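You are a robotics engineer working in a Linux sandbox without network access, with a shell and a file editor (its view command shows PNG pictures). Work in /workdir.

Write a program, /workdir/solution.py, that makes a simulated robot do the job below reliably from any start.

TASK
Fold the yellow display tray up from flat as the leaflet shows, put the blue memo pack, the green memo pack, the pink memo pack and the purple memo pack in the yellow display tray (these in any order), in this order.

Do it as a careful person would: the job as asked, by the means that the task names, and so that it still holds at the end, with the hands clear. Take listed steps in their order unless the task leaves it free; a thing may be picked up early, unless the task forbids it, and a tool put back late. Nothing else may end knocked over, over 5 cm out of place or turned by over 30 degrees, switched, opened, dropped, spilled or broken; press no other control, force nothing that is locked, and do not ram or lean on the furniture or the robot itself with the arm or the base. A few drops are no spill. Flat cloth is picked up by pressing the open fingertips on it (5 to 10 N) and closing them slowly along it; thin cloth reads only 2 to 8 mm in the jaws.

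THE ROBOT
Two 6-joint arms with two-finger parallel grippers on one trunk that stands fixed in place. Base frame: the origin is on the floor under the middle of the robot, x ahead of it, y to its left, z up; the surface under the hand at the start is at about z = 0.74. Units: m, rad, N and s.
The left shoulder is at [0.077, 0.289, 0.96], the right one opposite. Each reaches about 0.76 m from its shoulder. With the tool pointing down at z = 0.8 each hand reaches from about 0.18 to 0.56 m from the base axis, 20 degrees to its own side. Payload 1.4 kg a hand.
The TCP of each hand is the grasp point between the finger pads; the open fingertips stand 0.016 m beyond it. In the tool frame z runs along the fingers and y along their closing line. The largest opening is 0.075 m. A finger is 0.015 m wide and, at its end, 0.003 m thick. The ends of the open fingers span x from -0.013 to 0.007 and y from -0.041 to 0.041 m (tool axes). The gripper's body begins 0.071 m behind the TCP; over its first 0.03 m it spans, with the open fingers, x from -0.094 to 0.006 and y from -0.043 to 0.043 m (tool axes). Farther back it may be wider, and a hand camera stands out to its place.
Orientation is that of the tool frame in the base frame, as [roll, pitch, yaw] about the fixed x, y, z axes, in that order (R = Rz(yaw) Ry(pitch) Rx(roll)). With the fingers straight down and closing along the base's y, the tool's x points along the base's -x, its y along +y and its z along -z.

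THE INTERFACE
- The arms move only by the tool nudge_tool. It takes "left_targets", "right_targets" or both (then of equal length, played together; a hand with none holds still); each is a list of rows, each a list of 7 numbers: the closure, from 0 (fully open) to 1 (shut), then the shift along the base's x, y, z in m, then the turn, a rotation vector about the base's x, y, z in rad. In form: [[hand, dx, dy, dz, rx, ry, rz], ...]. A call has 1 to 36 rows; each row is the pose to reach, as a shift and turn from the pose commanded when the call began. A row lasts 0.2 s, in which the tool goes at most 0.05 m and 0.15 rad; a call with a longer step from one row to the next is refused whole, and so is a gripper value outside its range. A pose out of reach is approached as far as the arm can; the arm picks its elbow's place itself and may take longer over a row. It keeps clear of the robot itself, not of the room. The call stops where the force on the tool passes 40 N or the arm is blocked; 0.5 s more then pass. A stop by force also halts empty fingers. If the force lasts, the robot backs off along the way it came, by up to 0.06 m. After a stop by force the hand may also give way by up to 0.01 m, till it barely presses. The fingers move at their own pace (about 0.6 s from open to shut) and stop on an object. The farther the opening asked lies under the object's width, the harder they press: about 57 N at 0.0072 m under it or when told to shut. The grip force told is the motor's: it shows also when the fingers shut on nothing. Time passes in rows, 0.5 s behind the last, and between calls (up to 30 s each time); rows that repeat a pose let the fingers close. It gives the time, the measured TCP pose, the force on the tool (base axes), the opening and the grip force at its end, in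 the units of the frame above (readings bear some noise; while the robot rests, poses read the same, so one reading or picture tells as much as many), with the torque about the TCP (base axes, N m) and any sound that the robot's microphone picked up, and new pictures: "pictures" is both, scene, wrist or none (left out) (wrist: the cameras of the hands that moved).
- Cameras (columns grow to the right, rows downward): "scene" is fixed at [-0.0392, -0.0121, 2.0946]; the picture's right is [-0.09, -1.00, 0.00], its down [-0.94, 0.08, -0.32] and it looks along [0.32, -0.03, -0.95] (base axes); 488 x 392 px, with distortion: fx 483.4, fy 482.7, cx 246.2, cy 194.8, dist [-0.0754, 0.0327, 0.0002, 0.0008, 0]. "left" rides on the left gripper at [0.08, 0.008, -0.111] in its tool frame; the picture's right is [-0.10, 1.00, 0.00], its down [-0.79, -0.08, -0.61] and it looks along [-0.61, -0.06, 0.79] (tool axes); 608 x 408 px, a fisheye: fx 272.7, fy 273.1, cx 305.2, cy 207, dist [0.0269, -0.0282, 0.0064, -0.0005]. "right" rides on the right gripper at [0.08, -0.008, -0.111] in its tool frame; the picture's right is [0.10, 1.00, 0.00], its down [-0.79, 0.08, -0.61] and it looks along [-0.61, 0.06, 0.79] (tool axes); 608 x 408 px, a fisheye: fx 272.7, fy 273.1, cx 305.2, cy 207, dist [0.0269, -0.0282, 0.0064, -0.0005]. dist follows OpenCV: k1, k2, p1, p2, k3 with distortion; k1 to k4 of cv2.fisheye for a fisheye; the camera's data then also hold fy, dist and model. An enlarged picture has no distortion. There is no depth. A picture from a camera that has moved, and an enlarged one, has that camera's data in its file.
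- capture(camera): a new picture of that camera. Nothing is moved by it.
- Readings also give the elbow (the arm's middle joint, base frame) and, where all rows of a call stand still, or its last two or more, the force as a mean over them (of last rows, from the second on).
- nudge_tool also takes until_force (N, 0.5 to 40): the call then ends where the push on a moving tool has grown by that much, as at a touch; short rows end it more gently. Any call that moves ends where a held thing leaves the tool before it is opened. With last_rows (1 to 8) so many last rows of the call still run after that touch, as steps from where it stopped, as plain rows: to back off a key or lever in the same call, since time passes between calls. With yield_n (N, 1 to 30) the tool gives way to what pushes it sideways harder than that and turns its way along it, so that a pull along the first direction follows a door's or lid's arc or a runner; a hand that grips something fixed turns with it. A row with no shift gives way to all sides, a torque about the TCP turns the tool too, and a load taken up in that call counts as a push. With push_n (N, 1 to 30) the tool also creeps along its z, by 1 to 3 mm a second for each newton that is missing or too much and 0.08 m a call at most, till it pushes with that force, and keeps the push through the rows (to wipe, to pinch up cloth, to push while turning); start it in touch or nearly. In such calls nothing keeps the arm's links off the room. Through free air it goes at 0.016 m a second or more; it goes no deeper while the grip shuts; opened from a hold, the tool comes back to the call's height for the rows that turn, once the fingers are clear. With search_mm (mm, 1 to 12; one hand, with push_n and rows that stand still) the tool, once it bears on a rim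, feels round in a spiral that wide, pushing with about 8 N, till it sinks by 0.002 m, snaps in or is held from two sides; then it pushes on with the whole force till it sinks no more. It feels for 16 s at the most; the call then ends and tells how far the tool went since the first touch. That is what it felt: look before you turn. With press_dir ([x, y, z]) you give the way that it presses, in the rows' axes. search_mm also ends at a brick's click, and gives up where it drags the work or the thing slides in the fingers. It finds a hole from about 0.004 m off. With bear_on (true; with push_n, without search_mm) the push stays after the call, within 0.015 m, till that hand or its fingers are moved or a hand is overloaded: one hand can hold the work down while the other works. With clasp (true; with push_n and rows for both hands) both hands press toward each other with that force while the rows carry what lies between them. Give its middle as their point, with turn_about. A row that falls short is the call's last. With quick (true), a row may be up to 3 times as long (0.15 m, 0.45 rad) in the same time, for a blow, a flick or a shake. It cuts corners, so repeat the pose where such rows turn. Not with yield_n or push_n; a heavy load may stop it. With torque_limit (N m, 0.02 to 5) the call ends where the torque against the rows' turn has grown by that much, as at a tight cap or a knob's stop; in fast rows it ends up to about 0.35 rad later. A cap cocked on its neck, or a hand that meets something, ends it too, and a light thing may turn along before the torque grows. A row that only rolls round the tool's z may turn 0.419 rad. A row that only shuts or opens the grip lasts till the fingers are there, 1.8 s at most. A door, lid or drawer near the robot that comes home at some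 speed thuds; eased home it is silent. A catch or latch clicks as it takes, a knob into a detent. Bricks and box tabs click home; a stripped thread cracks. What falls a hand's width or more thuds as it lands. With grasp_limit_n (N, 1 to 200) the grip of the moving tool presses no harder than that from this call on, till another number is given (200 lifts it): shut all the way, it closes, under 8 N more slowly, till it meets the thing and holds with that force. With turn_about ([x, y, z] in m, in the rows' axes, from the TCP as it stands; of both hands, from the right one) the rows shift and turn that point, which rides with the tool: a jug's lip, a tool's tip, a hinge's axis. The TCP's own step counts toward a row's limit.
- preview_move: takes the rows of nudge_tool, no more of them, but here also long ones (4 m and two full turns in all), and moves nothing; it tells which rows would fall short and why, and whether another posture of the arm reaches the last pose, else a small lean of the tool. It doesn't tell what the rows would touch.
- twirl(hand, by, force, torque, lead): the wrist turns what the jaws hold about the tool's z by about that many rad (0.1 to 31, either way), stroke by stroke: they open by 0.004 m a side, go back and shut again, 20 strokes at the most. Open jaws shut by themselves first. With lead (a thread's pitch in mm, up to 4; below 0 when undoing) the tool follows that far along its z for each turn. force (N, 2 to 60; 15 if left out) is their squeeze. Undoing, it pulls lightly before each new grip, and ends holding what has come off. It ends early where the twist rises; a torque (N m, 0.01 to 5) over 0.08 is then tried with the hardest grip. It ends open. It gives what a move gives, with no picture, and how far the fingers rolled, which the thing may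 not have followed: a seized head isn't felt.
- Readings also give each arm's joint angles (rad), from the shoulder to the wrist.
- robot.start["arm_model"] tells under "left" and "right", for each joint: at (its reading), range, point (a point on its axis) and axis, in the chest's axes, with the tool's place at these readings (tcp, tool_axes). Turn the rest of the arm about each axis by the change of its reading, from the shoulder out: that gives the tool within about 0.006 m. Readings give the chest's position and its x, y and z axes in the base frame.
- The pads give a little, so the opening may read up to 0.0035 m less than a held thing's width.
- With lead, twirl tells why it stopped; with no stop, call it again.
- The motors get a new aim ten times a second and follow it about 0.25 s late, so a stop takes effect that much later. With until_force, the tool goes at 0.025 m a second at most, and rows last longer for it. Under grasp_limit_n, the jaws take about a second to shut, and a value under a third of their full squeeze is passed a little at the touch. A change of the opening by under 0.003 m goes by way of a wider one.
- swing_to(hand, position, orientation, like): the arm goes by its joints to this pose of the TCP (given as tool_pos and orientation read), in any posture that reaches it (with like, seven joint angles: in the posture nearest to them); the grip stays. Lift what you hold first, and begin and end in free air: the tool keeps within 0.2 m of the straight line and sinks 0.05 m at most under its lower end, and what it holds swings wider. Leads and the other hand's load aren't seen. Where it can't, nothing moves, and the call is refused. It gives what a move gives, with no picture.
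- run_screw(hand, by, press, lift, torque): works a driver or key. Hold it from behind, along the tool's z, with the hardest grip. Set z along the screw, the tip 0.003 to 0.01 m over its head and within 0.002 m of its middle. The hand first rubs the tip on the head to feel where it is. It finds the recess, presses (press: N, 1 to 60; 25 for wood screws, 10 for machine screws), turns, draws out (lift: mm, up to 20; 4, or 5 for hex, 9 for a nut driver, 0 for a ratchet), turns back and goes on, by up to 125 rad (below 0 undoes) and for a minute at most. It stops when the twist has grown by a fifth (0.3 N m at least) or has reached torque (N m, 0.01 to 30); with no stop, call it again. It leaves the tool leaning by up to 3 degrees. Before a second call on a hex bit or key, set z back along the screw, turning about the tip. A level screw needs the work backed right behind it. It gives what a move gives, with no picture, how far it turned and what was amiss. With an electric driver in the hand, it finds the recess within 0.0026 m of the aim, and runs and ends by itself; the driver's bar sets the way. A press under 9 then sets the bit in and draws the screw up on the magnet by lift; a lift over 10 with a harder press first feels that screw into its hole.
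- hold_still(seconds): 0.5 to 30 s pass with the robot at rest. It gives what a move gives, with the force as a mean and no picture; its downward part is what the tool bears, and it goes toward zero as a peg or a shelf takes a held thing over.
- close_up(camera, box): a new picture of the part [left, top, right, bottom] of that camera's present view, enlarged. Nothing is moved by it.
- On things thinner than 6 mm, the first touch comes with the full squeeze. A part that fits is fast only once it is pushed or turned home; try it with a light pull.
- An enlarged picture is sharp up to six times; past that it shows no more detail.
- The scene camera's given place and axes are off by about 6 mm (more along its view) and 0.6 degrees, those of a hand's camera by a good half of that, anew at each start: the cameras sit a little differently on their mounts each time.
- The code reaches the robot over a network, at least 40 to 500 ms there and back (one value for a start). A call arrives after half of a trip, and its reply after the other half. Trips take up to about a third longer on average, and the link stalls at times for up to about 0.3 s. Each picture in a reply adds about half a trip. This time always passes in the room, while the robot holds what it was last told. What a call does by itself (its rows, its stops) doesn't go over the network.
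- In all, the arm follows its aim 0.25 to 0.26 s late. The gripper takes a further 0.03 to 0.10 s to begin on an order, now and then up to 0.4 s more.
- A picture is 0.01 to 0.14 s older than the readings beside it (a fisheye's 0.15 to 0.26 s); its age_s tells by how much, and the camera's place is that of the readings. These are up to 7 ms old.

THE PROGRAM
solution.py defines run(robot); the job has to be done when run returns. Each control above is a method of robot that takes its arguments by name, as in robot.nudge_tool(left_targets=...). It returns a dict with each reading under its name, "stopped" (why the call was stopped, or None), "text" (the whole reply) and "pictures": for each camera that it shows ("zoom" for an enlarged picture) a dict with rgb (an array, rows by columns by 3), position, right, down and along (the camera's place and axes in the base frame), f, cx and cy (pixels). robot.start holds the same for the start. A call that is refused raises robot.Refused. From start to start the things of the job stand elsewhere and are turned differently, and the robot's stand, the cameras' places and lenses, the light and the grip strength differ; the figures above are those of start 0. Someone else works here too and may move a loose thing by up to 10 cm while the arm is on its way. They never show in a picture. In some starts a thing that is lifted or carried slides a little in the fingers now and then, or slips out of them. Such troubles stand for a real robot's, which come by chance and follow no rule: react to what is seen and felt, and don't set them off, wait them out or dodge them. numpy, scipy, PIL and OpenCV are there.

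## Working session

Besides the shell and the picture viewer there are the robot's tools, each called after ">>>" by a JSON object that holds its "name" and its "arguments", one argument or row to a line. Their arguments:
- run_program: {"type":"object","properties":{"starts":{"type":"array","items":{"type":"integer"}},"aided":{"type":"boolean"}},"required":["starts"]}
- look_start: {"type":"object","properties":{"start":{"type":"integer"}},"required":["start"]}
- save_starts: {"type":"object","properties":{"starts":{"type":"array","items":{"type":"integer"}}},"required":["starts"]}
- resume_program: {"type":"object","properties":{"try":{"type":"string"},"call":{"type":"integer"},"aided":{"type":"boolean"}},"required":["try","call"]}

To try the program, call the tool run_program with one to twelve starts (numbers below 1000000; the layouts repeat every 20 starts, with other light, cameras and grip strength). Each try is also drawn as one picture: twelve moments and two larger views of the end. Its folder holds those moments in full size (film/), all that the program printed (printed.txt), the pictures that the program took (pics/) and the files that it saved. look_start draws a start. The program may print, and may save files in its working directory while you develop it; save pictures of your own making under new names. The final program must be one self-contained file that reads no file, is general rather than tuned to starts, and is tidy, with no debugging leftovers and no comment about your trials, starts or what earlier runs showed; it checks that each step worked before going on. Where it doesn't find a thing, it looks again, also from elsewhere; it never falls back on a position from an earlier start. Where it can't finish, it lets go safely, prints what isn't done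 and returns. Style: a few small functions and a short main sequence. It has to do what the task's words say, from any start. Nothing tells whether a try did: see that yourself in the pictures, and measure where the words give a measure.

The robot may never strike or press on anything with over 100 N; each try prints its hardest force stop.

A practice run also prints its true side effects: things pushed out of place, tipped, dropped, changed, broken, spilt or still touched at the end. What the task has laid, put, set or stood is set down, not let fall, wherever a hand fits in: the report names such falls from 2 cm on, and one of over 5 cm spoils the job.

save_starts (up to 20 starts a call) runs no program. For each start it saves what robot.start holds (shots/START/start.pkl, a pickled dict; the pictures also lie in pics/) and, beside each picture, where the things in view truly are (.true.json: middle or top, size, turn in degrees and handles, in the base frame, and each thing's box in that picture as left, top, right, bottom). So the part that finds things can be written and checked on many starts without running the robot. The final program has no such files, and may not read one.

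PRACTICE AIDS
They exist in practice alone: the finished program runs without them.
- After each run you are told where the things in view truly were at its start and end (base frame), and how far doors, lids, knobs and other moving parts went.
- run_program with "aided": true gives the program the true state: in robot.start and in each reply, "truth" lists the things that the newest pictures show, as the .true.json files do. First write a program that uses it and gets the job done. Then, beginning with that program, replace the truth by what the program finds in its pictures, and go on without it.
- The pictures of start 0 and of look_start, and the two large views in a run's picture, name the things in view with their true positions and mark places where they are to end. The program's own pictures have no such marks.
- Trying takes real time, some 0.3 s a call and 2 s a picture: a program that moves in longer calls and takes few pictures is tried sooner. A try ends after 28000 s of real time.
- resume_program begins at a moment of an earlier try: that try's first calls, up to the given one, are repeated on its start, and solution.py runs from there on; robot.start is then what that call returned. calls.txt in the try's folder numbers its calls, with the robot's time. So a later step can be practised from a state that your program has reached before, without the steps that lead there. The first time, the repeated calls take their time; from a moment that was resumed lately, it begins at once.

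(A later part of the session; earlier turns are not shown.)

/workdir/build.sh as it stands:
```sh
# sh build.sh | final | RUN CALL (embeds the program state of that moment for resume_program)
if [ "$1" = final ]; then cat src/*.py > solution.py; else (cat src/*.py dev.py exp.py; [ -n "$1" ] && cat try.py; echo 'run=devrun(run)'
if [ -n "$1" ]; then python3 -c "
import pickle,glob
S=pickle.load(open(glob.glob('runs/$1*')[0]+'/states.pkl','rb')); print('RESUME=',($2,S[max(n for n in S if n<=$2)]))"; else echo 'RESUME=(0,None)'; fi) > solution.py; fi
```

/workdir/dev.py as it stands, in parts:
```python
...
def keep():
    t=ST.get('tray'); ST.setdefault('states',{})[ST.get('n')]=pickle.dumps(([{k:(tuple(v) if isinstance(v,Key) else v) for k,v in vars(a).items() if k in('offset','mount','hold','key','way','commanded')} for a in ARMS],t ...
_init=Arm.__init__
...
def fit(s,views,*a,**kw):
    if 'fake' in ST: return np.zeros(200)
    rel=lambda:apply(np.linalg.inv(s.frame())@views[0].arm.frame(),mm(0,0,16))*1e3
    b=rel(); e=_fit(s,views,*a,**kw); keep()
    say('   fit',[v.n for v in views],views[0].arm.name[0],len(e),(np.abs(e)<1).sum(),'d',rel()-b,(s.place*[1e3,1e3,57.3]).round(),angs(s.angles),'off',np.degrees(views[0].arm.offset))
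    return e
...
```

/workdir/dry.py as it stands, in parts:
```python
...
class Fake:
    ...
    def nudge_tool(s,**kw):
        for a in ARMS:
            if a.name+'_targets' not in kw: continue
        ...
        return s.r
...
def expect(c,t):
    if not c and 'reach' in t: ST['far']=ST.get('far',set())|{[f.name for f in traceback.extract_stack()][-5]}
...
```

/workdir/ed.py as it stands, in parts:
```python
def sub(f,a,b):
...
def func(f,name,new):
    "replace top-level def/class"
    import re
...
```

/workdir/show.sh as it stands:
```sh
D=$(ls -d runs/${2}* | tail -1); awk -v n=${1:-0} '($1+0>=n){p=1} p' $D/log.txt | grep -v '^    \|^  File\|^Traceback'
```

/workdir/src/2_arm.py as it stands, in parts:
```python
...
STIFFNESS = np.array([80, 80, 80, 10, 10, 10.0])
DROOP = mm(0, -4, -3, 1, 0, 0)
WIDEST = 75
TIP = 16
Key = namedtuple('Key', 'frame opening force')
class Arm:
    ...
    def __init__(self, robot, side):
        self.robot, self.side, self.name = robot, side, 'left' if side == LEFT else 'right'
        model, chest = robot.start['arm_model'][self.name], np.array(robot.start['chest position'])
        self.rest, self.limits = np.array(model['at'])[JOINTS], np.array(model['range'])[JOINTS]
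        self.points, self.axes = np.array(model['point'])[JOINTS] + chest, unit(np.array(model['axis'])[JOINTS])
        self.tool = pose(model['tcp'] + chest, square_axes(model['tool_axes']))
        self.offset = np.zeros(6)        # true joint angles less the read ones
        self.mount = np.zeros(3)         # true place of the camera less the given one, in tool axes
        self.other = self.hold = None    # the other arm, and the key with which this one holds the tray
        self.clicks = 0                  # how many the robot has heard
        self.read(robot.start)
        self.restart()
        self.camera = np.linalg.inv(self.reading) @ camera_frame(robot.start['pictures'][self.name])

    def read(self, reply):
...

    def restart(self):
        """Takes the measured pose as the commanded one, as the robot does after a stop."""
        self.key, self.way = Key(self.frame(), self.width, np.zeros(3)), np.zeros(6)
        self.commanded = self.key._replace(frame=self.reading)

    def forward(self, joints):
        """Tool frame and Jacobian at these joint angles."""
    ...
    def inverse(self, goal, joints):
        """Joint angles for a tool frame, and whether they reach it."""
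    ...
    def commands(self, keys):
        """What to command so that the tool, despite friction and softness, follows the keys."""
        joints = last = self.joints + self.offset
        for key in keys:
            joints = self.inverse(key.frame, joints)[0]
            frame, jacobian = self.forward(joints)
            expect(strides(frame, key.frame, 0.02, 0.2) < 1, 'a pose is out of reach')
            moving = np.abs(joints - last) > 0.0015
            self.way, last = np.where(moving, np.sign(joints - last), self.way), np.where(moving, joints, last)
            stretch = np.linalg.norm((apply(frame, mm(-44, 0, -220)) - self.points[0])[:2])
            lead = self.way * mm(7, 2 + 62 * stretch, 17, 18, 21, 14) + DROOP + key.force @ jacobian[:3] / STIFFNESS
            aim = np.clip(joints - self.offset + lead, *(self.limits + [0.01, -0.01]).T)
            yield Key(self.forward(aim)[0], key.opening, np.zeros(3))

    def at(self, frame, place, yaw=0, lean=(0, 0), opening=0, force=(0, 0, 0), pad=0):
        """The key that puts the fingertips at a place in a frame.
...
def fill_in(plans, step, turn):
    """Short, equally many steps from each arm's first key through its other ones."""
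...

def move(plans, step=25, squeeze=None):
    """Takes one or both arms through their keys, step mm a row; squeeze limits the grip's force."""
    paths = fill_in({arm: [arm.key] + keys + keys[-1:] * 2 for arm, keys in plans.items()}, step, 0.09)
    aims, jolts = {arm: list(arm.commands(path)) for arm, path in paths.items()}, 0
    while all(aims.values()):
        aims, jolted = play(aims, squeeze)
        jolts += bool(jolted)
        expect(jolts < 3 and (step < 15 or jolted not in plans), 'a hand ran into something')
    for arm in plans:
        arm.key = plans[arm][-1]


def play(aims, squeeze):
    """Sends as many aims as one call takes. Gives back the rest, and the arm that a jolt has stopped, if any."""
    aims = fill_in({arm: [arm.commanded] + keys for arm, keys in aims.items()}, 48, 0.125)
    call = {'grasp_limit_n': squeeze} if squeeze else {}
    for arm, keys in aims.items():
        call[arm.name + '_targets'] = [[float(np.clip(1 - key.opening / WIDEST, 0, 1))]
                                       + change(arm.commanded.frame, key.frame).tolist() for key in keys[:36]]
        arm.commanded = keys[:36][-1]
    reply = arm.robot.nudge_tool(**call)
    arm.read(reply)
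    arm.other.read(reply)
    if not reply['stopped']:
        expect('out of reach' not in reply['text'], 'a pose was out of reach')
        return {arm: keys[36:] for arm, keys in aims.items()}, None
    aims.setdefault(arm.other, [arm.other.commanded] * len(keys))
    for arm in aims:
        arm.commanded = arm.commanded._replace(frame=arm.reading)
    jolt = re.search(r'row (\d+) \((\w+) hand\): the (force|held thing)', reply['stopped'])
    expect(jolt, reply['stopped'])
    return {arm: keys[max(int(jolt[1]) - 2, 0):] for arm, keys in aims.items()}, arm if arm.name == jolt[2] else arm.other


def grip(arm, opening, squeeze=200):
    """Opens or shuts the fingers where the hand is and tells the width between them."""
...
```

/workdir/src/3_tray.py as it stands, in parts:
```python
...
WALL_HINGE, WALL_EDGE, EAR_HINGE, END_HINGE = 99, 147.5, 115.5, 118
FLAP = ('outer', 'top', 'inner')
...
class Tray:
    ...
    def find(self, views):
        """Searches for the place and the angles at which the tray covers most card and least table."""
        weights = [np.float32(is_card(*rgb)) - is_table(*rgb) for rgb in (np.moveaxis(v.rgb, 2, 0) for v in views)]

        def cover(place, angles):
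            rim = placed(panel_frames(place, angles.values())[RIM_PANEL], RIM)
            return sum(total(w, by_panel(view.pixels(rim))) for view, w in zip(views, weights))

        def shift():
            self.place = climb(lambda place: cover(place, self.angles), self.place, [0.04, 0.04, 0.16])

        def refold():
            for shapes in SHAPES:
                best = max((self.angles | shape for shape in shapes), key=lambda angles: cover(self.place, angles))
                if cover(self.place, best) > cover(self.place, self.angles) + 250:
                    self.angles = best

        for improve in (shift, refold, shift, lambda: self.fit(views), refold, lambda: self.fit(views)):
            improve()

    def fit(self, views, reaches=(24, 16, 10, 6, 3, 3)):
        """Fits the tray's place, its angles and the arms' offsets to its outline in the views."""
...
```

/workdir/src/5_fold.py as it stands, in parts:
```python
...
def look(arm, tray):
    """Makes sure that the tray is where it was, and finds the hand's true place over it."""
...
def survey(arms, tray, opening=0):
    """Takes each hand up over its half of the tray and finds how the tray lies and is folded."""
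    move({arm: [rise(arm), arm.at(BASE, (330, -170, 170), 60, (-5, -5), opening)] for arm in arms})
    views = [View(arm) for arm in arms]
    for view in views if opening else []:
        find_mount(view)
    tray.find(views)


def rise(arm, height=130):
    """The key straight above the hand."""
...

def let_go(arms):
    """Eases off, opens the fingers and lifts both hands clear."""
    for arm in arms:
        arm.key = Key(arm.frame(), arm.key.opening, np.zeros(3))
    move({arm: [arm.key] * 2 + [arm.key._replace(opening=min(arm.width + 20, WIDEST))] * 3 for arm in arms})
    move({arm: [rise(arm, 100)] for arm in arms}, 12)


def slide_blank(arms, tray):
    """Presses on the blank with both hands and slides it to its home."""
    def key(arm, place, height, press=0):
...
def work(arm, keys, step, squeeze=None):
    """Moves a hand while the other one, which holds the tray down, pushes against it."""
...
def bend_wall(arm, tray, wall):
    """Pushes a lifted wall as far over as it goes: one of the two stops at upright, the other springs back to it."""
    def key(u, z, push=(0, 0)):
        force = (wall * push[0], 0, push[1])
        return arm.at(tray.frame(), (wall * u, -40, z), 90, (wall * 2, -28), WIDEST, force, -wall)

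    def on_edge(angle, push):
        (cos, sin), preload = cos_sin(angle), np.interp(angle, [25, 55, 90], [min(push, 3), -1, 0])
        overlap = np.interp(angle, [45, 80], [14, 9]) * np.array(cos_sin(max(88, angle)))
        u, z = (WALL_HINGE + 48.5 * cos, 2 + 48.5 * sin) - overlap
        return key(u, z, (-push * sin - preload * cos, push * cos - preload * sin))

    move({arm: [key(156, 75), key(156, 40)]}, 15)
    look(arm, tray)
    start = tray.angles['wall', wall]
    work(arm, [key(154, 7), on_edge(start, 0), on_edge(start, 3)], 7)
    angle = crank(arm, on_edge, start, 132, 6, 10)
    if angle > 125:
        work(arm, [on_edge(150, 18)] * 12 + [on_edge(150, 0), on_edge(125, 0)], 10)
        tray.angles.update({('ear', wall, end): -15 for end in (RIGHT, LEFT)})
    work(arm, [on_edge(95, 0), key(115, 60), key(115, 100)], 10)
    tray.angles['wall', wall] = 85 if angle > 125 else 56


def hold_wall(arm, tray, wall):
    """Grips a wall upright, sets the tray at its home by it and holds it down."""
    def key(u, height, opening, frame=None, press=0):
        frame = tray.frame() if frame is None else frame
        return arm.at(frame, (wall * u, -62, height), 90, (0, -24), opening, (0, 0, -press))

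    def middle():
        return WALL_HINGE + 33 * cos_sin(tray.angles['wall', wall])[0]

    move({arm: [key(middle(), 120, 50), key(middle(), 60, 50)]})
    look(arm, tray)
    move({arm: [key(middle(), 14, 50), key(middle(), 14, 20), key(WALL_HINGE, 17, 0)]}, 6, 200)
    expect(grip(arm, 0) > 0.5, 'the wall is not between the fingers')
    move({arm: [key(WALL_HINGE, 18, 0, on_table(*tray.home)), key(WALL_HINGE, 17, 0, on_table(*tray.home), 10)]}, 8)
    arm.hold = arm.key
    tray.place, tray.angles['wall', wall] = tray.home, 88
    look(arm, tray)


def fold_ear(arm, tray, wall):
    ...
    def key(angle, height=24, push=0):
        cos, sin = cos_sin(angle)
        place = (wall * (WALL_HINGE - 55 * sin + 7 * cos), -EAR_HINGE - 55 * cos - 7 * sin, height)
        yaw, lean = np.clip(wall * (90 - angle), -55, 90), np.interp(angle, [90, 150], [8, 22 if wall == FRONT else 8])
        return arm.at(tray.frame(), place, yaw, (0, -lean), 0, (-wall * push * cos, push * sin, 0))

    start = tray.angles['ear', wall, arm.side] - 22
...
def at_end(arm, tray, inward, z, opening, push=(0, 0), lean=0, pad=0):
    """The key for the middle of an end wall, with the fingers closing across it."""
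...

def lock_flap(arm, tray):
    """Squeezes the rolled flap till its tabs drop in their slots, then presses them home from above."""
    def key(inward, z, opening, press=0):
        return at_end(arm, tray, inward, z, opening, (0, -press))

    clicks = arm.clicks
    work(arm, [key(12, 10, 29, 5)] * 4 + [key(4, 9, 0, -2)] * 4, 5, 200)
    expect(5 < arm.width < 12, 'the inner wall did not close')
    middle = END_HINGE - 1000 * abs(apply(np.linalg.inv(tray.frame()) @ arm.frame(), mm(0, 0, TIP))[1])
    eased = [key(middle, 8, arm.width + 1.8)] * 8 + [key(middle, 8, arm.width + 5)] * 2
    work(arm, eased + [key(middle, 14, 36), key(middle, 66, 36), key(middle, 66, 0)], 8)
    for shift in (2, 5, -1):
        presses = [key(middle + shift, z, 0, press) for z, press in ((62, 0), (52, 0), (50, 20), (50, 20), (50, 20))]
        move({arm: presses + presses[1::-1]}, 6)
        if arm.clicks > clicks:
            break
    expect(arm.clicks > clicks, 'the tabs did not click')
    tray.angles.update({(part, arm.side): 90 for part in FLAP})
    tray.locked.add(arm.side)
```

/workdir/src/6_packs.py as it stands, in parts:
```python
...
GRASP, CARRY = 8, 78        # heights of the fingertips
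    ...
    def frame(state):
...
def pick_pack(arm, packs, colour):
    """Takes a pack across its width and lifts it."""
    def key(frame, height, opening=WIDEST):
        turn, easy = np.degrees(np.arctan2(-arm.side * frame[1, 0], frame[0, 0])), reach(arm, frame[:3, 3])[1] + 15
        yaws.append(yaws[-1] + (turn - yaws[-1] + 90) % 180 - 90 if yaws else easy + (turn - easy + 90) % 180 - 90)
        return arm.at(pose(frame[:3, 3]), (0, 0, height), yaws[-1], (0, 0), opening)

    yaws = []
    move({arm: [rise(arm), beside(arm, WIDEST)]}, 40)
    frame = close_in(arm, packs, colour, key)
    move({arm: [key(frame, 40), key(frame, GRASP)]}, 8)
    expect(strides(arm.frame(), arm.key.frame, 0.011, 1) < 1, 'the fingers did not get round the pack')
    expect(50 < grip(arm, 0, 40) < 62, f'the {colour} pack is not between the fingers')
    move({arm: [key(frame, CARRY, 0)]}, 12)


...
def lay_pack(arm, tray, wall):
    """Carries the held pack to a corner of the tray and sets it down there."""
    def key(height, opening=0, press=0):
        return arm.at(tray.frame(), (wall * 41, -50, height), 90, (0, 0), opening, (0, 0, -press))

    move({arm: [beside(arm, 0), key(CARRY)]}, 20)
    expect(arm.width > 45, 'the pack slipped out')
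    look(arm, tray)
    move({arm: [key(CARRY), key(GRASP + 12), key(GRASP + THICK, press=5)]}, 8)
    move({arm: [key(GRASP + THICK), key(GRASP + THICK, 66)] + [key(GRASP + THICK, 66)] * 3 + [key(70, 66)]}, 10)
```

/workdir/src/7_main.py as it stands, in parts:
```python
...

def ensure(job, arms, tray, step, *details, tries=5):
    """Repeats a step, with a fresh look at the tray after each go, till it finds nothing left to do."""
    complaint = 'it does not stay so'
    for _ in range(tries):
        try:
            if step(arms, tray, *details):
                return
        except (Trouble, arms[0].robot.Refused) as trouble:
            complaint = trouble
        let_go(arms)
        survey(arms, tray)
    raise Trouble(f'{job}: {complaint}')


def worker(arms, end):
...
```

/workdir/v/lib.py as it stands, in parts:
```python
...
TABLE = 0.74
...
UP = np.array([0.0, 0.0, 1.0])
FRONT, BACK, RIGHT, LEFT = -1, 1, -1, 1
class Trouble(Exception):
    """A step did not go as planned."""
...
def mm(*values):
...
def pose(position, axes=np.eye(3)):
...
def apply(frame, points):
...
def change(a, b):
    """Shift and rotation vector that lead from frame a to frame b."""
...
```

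```bash
cd /workdir && sh show.sh | cut -c1-200
```

```text
186 run:1162 L[-0 107 6] e[-0 -2 -2] F[-4 3 5] w8.8 T[339 -3 -1] fw=85 lfe=90 bw=87 rbe=81 lO=90 lT=71 lI=109
sq 12 14.6
187 run:1162 L[1 109 8] e[1 1 -0] F[-3 1 -1] w9.2 T[339 -3 -1] z1 t0 fw=85 lfe=90 bw=87 rbe=81 lO=90 lT=72 lI=108
sq 7 6.9
188 run:1162 L[0 106 8] e[0 -2 -0] F[0 2 -0] w9.2 T[339 -3 -1] z1 t0 fw=85 lfe=90 bw=87 rbe=81 lO=90 lT=72 lI=108
sq 4 7.0
189 run:1162 L[1 108 8] e[1 -1 -0] F[4 -3 2] w9.2 T[339 -3 -1] fw=85 lfe=90 bw=87 rbe=81 lO=90 lT=72 lI=108
sq 2 6.0
190 run:1162 L[1 109 7] e[1 0 -1] F[4 -3 2] w9.2 T[339 -3 -1] fw=85 lfe=90 bw=87 rbe=81 lO=90 lT=72 lI=108
sq 1 5.7
191 run:1165 L[-0 107 6] e[0 -2 -2] F[-2 2 7] w9.9 T[339 -3 -1] fw=85 lfe=90 bw=86 rbe=81 lO=90 lT=75 lI=105
192 run:1165 L[-1 108 7] e[-0 -1 -1] F[-2 3 6] w11.6 T[339 -3 -1] fw=85 lfe=90 bw=86 rbe=81 lO=90 lT=76 lI=105
193 run:1165 L[2 108 7] e[1 -1 -1] F[3 -2 4] w8.5 T[339 -3 -1] fw=85 lfe=90 bw=86 rbe=81 lO=90 lT=76 lI=105
194 run:1166 L[-2 113 62] e[-1 4 -4] F[-0 0 -2] w35.7 T[339 -4 -1] fw=85 rfe=80 lfe=90 bw=87 rbe=81 lO=90 lT=77 lI=102
```

```bash
cd /workdir; grep -h 'bend_wall\|crank' runs/049_start10/log.txt runs/049_start5/log.txt | grep -v 'File\|GAP' | cut -c1-150 | grep 'fw=1[0-9][0-9]\|bend_wall:63' ; sh show.sh 0 049_start10 | tail -22 | cut -c1-250
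```

```text
123 crank:605 R[-52 -44 39] e[-1 -3 -2] F[-11 -4 4] w73.3 T[356 2 3] fw=112
124 crank:605 R[-45 -44 36] e[-3 -3 -2] F[-10 -3 4] w73.3 T[356 2 3] fw=127
125 crank:605 R[-41 -44 31] e[-5 -4 -2] F[-10 -3 8] w73.3 T[356 2 3] fw=136 rfe=-4 lfe=-4
126 crank:605 R[-40 -45 30] e[-7 -4 0] F[-10 -2 10] w73.3 T[356 2 3] fw=139 rfe=-10 lfe=-10
127 crank:605 R[-38 -45 29] e[-6 -4 -1] F[-11 -3 10] w73.3 T[356 2 3] fw=142 rfe=-14 lfe=-14
128 bend_wall:631 R[-48 -41 35] e[-8 -1 -1] F[3 2 -0] w73.1 T[356 2 3] fw=128 rfe=-28 lfe=-28
129 bend_wall:633 R[-78 -42 99] e[-0 -2 -2] F[-0 -1 -3] w72.9 T[356 2 3] fw=88 rfe=-28 lfe=-28
153 bend_wall:633 R[75 -41 99] e[-2 -0 -3] F[-0 1 -2] w72.7 T[356 1 2] fw=88 rfe=-28 lfe=-28 bw=53
89 crank:605 R[-48 -43 38] e[-1 -2 -2] F[-9 -3 3] w73.4 T[359 -5 0] fw=107
90 crank:605 R[-42 -42 35] e[-3 -2 -0] F[-8 -2 5] w73.1 T[359 -5 0] fw=120
91 crank:605 R[-34 -43 29] e[-1 -3 -1] F[-8 -2 7] w73.1 T[359 -5 0] fw=135
92 bend_wall:631 R[-48 -40 34] e[-9 0 -2] F[1 2 -0] w72.8 T[359 -5 0] fw=116 rfe=-10 lfe=-10
93 bend_wall:633 R[-76 -40 101] e[2 0 -0] F[-0 -0 -3] w72.8 T[359 -5 0] fw=83 rfe=-10 lfe=-10
118 bend_wall:633 R[77 -39 101] e[-0 1 0] F[-1 0 -3] w75.1 T[355 -6 -2] fw=82 rfe=-10 lfe=-10 bw=54
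## ears_in (-1,) went 174
175 let_go:538 L[97 55 20] e[2 -1 2] F[-2 1 2] w22.1 R[43 -102 102] e[1 1 3] F[0 1 -2] w19.9 T[340 1 2] fw=83 rfe=84 lfe=-28 bw=55 rbe=78
176 let_go:539 L[95 57 85] e[-0 0 -0] F[1 -0 -2] w22.1 R[44 -103 100] e[1 -1 1] F[4 1 0] w19.9 T[337 1 3] fw=83 rfe=84 lfe=-28 bw=53 rbe=78
177 survey:521 L[-22 170 171] e[-1 0 1] F[4 -2 0] w0.0 R[-25 -171 171] e[2 -0 1] F[5 2 1] w0.0 T[337 1 3] fw=83 rfe=84 lfe=-26 bw=53 rbe=78
   fit [178, 179] l 450 384 d [0.9 0.5 -0.2] [335 -3 3] fw=83 rfe=82 lfe=-26 bw=53 rbe=82 off [-0.4 0.1 -0.3 1.1 -0.9 -0.3]
   fit [178, 179] l 451 387 d [0.1 0.1 0.1] [335 -3 3] fw=83 rfe=82 lfe=-26 bw=53 rbe=82 off [-0.4 0.1 -0.3 1.1 -0.9 -0.2]
## ears_in (-1,) done 179
180 hold_wall:646 R[119 -62 59] e[-0 0 -1] F[1 1 2] w50.3 T[337 1 3] fw=83 rfe=84 lfe=-26 bw=53 rbe=78
   fit [181] r 139 131 d [-4 -2.8 -1.8] [338 -1 3] fw=82 rfe=82 lfe=-26 bw=52 rbe=82 off [0.5 -0.6 -0 1.8 2.1 2 ]
182 hold_wall:648 R[103 -62 19] e[4 -0 2] F[6 1 -1] w3.2 T[345 0 3] fw=83 rfe=84 lfe=-26 bw=88 rbe=78
183 hold_wall:649 R[102 -62 19] e[3 -0 2] F[5 1 -0] w3.2 T[344 0 3] fw=83 rfe=84 lfe=-26 bw=88 rbe=78
184 hold_wall:650 R[103 -67 16] e[-4 0 -1] F[-6 -2 13] w3.3 T[346 1 2] z1 t0 fw=83 rfe=84 lfe=-26 bw=86 rbe=78
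   fit [185] r 69 59 d [-0.3 1.6 2.9] [351 -2 1] fw=82 rfe=82 lfe=-27 bw=87 rbe=82 off [0.5 -0.9 -0.2 1.6 2 2.5]
186 fold_ear:665 L[-146 147 71] e[-1 0 1] F[-0 1 2] w0.0 T[346 1 2] z1 t0 fw=83 rfe=84 lfe=-26 bw=86 rbe=78
   fit [187] l 139 120 d [7.5 2.6 -0.9] [349 -1 2] fw=84 rfe=82 lfe=-25 bw=86 rbe=82 off [-0.4 0.1 -0.3 0.9 0 -0.5]
  GAP BODY fold_ear:667 (-12, 'left', 12, 1)
  !! 188 nudge_tool ["left hand out of reach, approached as far as the arm can: row 3 (row 3: the arm would meet the robot's body; short by 0.006 m and 0.0 rad)"]
188 fold_ear:667 L[-145 149 43] e[-78 78 19] F[0 1 2] w0.0 T[346 1 2] z1 t0 fw=83 rfe=84 lfe=-26 bw=86 rbe=78
## TROUBLE ears_in Trouble('a pose was out of reach')
  GAP BODY let_go:538 (-6, 'left', 12, 0)
  !! 189 nudge_tool ["left hand out of reach, approached as far as the arm can: row 3 (row 3: the arm would meet the robot's body; short by 0.01 m and 0.157 rad)"]
189 let_go:538 L[-153 154 39] e[-8 5 -4] F[2 -0 -2] w0.0 R[97 -64 19] e[0 0 0] F[-3 -1 11] w3.4 T[346 1 2] fw=83 rfe=84 lfe=-26 bw=86 rbe=78
```

```bash
cd /workdir && grep -h -o '!!.*' runs/*/log.txt | grep -v 'heard' | sed 's/[0-9.]\+/N/g' | sort | uniq -c | sort -rn | cut -c1-420 | head -14; grep -h -i 'out of reach' runs/*/log.txt runs/*/printed.txt | cut -c1-300 | head
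```

```text
      6 !! N None ['right hand out of reach, approached as far as the arm can: row N (row N: the arm would meet the other arm; short by N m and N rad)']
      4 !! N nudge_tool ['stopped in row N (right hand): the arm was blocked (hand on something outside); the commanded pose is now the measured one']
      3 !! N nudge_tool ['stopped in row N (right hand): the held thing left the tool; the commanded pose is now the measured one']
      3 !! N nudge_tool ['stopped in row N (right hand): the force on the tool passed its limit at N N (the readings are from after the stop); the commanded pose is now the measured one']
      3 !! N nudge_tool ["right hand out of reach, approached as far as the arm can: row N (row N: the arm would meet the robot's body; short by N m and N rad)"]
      2 !! N stopped in row N (left hand): the force on the tool passed its limit at N N (the readings are from after the stop); the commanded pose is now the measured one ['stops so far: N, the hardest at N N', 'stopped in row N (left hand): the force on the tool passed its limit at N N (the readings are from after the stop); the commanded pose is now the measured one']
      2 !! N nudge_tool ["left hand out of reach, approached as far as the arm can: row N (row N: the arm would meet the robot's body; short by N m and N rad)"]
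      2 !! N None ['left hand out of reach, approached as far as the arm can: row N (row N: the arm would meet the other arm; short by N m and N rad)']
      1 !! N nudge_tool ['stopped in row N (left hand): the force on the tool passed its limit at N N (the readings are from after the stop); the commanded pose is now the measured one']
      1 !! N None ['right hand out of reach, approached as far as the arm can: row N (row N: the arm would meet the other arm; short by N m and N rad)', 'the left forearm leant on something, up to N N']
      1 !! N None ['left hand out of reach, approached as far as the arm can: row N (row N: the arm would meet the other arm; short by N m and N rad)', 'right hand out of reach, approached as far as the arm can: row N (row N: the arm would meet the other arm; short by N m and N rad)']
  !! 2.2 None ['left hand out of reach, approached as far as the arm can: row 8 (row 8: the arm would meet the other arm; short by 0.014 m and 0.035 rad)']
  !! 3.4 None ['right hand out of reach, approached as far as the arm can: row 1 (row 1: the arm would meet the other arm; short by 0.008 m and 0.035 rad)', 'the left forearm leant on something, up to 4 N']
  !! 4.5 None ['left hand out of reach, approached as far as the arm can: row 1 (row 1: the arm would meet the other arm; short by 0.016 m and 0.052 rad)', 'right hand out of reach, approached as far as the arm can: row 1 (row 1: the arm would meet the other arm; short by 0.008 m and 0.017 rad)']
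  !! 8.3 None ['left hand out of reach, approached as far as the arm can: row 2 (row 2: the arm would meet the other arm; short by 0.004 m and 0.0 rad)']
  !! 17.8 None ['right hand out of reach, approached as far as the arm can: row 2 (row 2: the arm would meet the other arm; short by 0.006 m and 0.0 rad)']
  !! 18.9 None ['right hand out of reach, approached as far as the arm can: row 2 (row 2: the arm would meet the other arm; short by 0.007 m and 0.0 rad)']
  !! 20.8 None ['right hand out of reach, approached as far as the arm can: row 6 (row 6: the arm would meet the other arm; short by 0.005 m and 0.0 rad)']
  !! 22.8 None ['right hand out of reach, approached as far as the arm can: row 6 (row 6: the arm would meet the other arm; short by 0.005 m and 0.0 rad)']
  !! 27.6 None ['right hand out of reach, approached as far as the arm can: row 7 (row 7: the arm would meet the other arm; short by 0.006 m and 0.0 rad)']
  !! 91.3 None ['right hand out of reach, approached as far as the arm can: row 1 (row 1: the arm would meet the other arm; short by 0.004 m and 0.017 rad)']
```

```bash
cd /workdir && cat ed.py && cat > /tmp/e.py <<'E'
from ed import *
A='src/2_arm.py';T='src/3_tray.py';F='src/5_fold.py';P='src/6_packs.py';M='src/7_main.py'
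sub(A,"DROOP = mm(0, -4, -3, 1, 0, 0)\n","")
sub(A,"""        self.other = self.hold = None    # the other arm, and the key with which this one holds the tray
""","""        self.droop = np.zeros(6)         # by how much the joints settle short of their aim
        self.other = None                # the other arm
        self.hold = self.source = None   # the keys with which it holds the tray and with which it took a pack
""")
sub(A,"""        self.read(robot.start)
        self.restart()
""","""        self.read(robot.start)
        self.key = self.commanded = Key(self.reading, self.width, np.zeros(3))
""")
sub(A,'''    def restart(self):
        """Takes the measured pose as the commanded one, as the robot does after a stop."""
        self.key, self.way = Key(self.frame(), self.width, np.zeros(3)), np.zeros(6)
        self.commanded = self.key._replace(frame=self.reading)

''','')
sub(A,"""        self.mount = np.zeros(3) ""","""        self.way = np.zeros(6)           # which way each joint last turned
        self.mount = np.zeros(3) """)
sub(A,"""            lead = self.way * mm(7, 2 + 62 * stretch, 17, 18, 21, 14) + DROOP + key.force @ jacobian[:3] / STIFFNESS
            aim = np.clip(joints - self.offset + lead,""","""            lead = self.way * mm(7, 2 + 62 * stretch, 17, 18, 21, 14) + key.force @ jacobian[:3] / STIFFNESS
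            aim = np.clip(joints - self.offset + self.droop + lead,""")
func(A,'move','''def move(plans, step=25, squeeze=None):
    """Takes one or both arms through their keys, step mm a row: 15 or more in free air. squeeze limits the grip."""
    paths = fill_in({arm: [arm.key] + keys + keys[-1:] * 2 for arm, keys in plans.items()}, step, 0.09)
    aims, jolts = {arm: list(arm.commands(path)) for arm, path in paths.items()}, 0
    while all(aims.values()):
        aims, jolted = play(aims, squeeze)
        jolts += bool(jolted)
        expect(jolts < 3 and (step < 15 or jolted not in plans), 'a hand ran into something')
    for arm in plans:
        arm.key = plans[arm][-1]
        if step >= 15:
            miss = arm.inverse(arm.key.frame, arm.joints)[0] - arm.joints - arm.offset
            arm.droop = arm.droop + 0.25 * miss.clip(-0.04, 0.04)
''')
func(A,'play','''def play(aims, squeeze):
    """Sends as many aims as one call takes. Gives back the rest, and the arm that a jolt has stopped, if any."""
    aims = fill_in({arm: [arm.commanded] + keys for arm, keys in aims.items()}, 48, 0.125)
    call = {'grasp_limit_n': squeeze} if squeeze else {}
    for arm, keys in aims.items():
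        call[arm.name + '_targets'] = [[float(np.clip(1 - key.opening / WIDEST, 0, 1))]
                                       + change(arm.commanded.frame, key.frame).tolist() for key in keys[:36]]
    reply = arm.robot.nudge_tool(**call)
    arm.read(reply)
    arm.other.read(reply)
    if reply['stopped']:
        aims.setdefault(arm.other, [arm.other.commanded] * len(keys))
    halt = re.search(r'(?:stopped in|the arm can:) row (\\d+)', reply['text'])
    played = max(int(halt[1]), 1) if halt else len(keys[:36])
    for arm, keys in aims.items():
        astray = reply['stopped'] or f'{arm.name} hand out of reach' in reply['text']
        arm.commanded = keys[played - 1]._replace(frame=arm.reading) if astray else keys[played - 1]
    if not halt and not reply['stopped']:
        return {arm: keys[played:] for arm, keys in aims.items()}, None
    jolted = [arm for arm in aims if re.search(arm.name + r' hand\\): the (force|held thing)', reply['text'])]
    expect(jolted, reply['stopped'] or 'a pose was out of reach')
    return {arm: keys[max(played - 2, 0):] for arm, keys in aims.items()}, jolted[0]
''')
sub(T,'''        for improve in (shift, refold, shift, lambda: self.fit(views), refold, lambda: self.fit(views)):
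            improve()
''','''        before, guesses = (self.place, self.angles), []
        for order in ((refold, shift), (shift, refold, shift)):
            self.place, self.angles = before
            for improve in order:
                improve()
            guesses.append((self.place, self.angles))
        self.place, self.angles = max(guesses, key=lambda guess: cover(*guess))
        self.fit(views)
        refold()
        self.fit(views)
''')
func(F,'let_go','''def let_go(arms):
    """Puts a held pack back, eases off, opens the fingers and lifts both hands clear."""
    for arm in arms:
        arm.key = Key(arm.frame(), arm.commanded.opening, np.zeros(3))
        if arm.source and arm.width > 45:
            move({arm: [above(arm.key), above(arm.source), arm.source._replace(force=-4 * UP)]}, 12)
        arm.source = None
    move({arm: [arm.key] * 2 + [arm.key._replace(opening=min(arm.width + 20, WIDEST))] * 3 for arm in arms}, 12, 200)
    move({arm: [above(arm.key, 100)] for arm in arms}, 12)
''')
func(F,'rise','''def above(key, height=130):
    """The key straight above another one, at this height at least."""
    return Key(pose(UP * max(0, TABLE + height / 1000 - key.frame[2, 3])) @ key.frame, key.opening, np.zeros(3))
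''')
for f in (F,P): s=open(f).read().replace('rise(arm)','above(arm.key)'); open(f,'w').write(s)
sub(F,"[on_edge(150, 18)] * 12","[on_edge(146, 14)] * 6")
sub(F,"""{('ear', wall, end): -15 for""","""{('ear', wall, end): -8 for""")
sub(F,"""    tray.place, tray.angles['wall', wall] = tray.home, 88
    look(arm, tray)
""","""    tray.place, tray.angles['wall', wall] = tray.home + (arm.frame() - arm.key.frame)[:3, 3] * [1, 1, 0], 88
""")
sub(F,"""        yaw, lean = np.clip(wall * (90 - angle), -55, 90), np.interp(angle, [90, 150], [8, 22 if wall == FRONT else 8])
        return arm.at(tray.frame(), place, yaw, (0, -lean), 0, (-wall * push * cos, push * sin, 0))
""","""        yaw, force = np.clip(wall * (90 - angle), -55, 90), (-wall * push * cos, push * sin, 0)
        lean = np.interp(angle, [-50, -15], [15, 0]), np.interp(angle, [90, 150], [-8, -22])
        return arm.at(tray.frame(), place, yaw, lean if wall == FRONT else (0, -8), 0, force)
""")
func(F,'lock_flap','''def lock_flap(arm, tray):
    """Squeezes the rolled flap, rocks it in a loose grip till its tabs drop in their slots, and presses them home."""
    def key(inward, z, opening, press=0, lean=0):
        return at_end(arm, tray, inward, z, opening, (0, -press), lean)

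    clicks = arm.clicks
    work(arm, [key(12, 10, 29, 5)] * 4 + [key(4, 9, 0, -2)] * 4, 5, 200)
    expect(5 < arm.width < 12, 'the inner wall did not close')
    tray.angles.update({(part, arm.side): 90 for part in FLAP})
    middle = END_HINGE - 1000 * abs(apply(np.linalg.inv(tray.frame()) @ arm.frame(), mm(0, 0, TIP))[1])
    work(arm, [key(middle, 8, 0, 4, lean) for lean in (0, 0, 0, 0, -2, -4, -6, -6, -4, -2, 0)], 5, 1)
    work(arm, [key(middle, 8, 36), key(middle, 66, 36), key(middle, 66, 0)], 8, 200)
    for shift in (2, 5, -1):
        presses = [key(middle + shift, z, 0, press) for z, press in ((62, 0), (52, 0), (50, 20), (50, 20), (50, 20))]
        move({arm: presses + presses[1::-1]}, 6)
        if arm.clicks > clicks:
            break
    expect(arm.clicks > clicks, 'the tabs did not click')
    tray.locked.add(arm.side)
''')
sub(P,"""    move({arm: [key(frame, CARRY, 0)]}, 12)
""","""    arm.source = arm.key
    move({arm: [key(frame, CARRY, 0)]}, 12)
""")
sub(P,"""press=5)]}, 8)
""","""press=5)]}, 8)
    arm.source = None
""")
func(M,'ensure','''def ensure(job, arms, tray, step, *details, tries=5):
    """Repeats a step, with a fresh look at the tray after each go, till it finds nothing left to do."""
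    complaint = 'it does not stay so'
    for go in range(tries):
        try:
            if go:
                let_go(arms)
                survey(arms, tray)
            if step(arms, tray, *details):
                return
        except (Trouble, arms[0].robot.Refused) as trouble:
            complaint = trouble
    raise Trouble(f'{job}: {complaint}')
''')
sub('dev.py',"'offset','mount','hold',","'offset','mount','hold','source','droop',")
sub('dev.py',"'off',np.degrees(views[0].arm.offset))","'off',np.degrees(views[0].arm.offset),*(['dr',(views[0].arm.droop*1e3).round()] if len(views)>1 else []))")
E
PYTHONPATH=. python3 /tmp/e.py && python3 dry.py 0.35 && python3 dry.py 0.37 && python3 dry.py 0.35 0 | grep -v -- '--' ; sh build.sh
```

```text
def sub(f,a,b):
    s=open(f).read(); assert s.count(a)==1,(f,a,s.count(a)); open(f,'w').write(s.replace(a,b))
def func(f,name,new):
    "replace top-level def/class"
    import re
    s=open(f).read(); m=re.search(r'^(def|class) '+name+r'\b.*?(?=^\S|\Z)',s,re.S|re.M); assert m,name
    open(f,'w').write(s[:m.start()]+(new.strip('\n')+'\n\n\n' if new.strip() else '')+s[m.end():])
  GAP BODY bend_wall:637 (-5, 'right', 5, 8) 
dry ok 
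```

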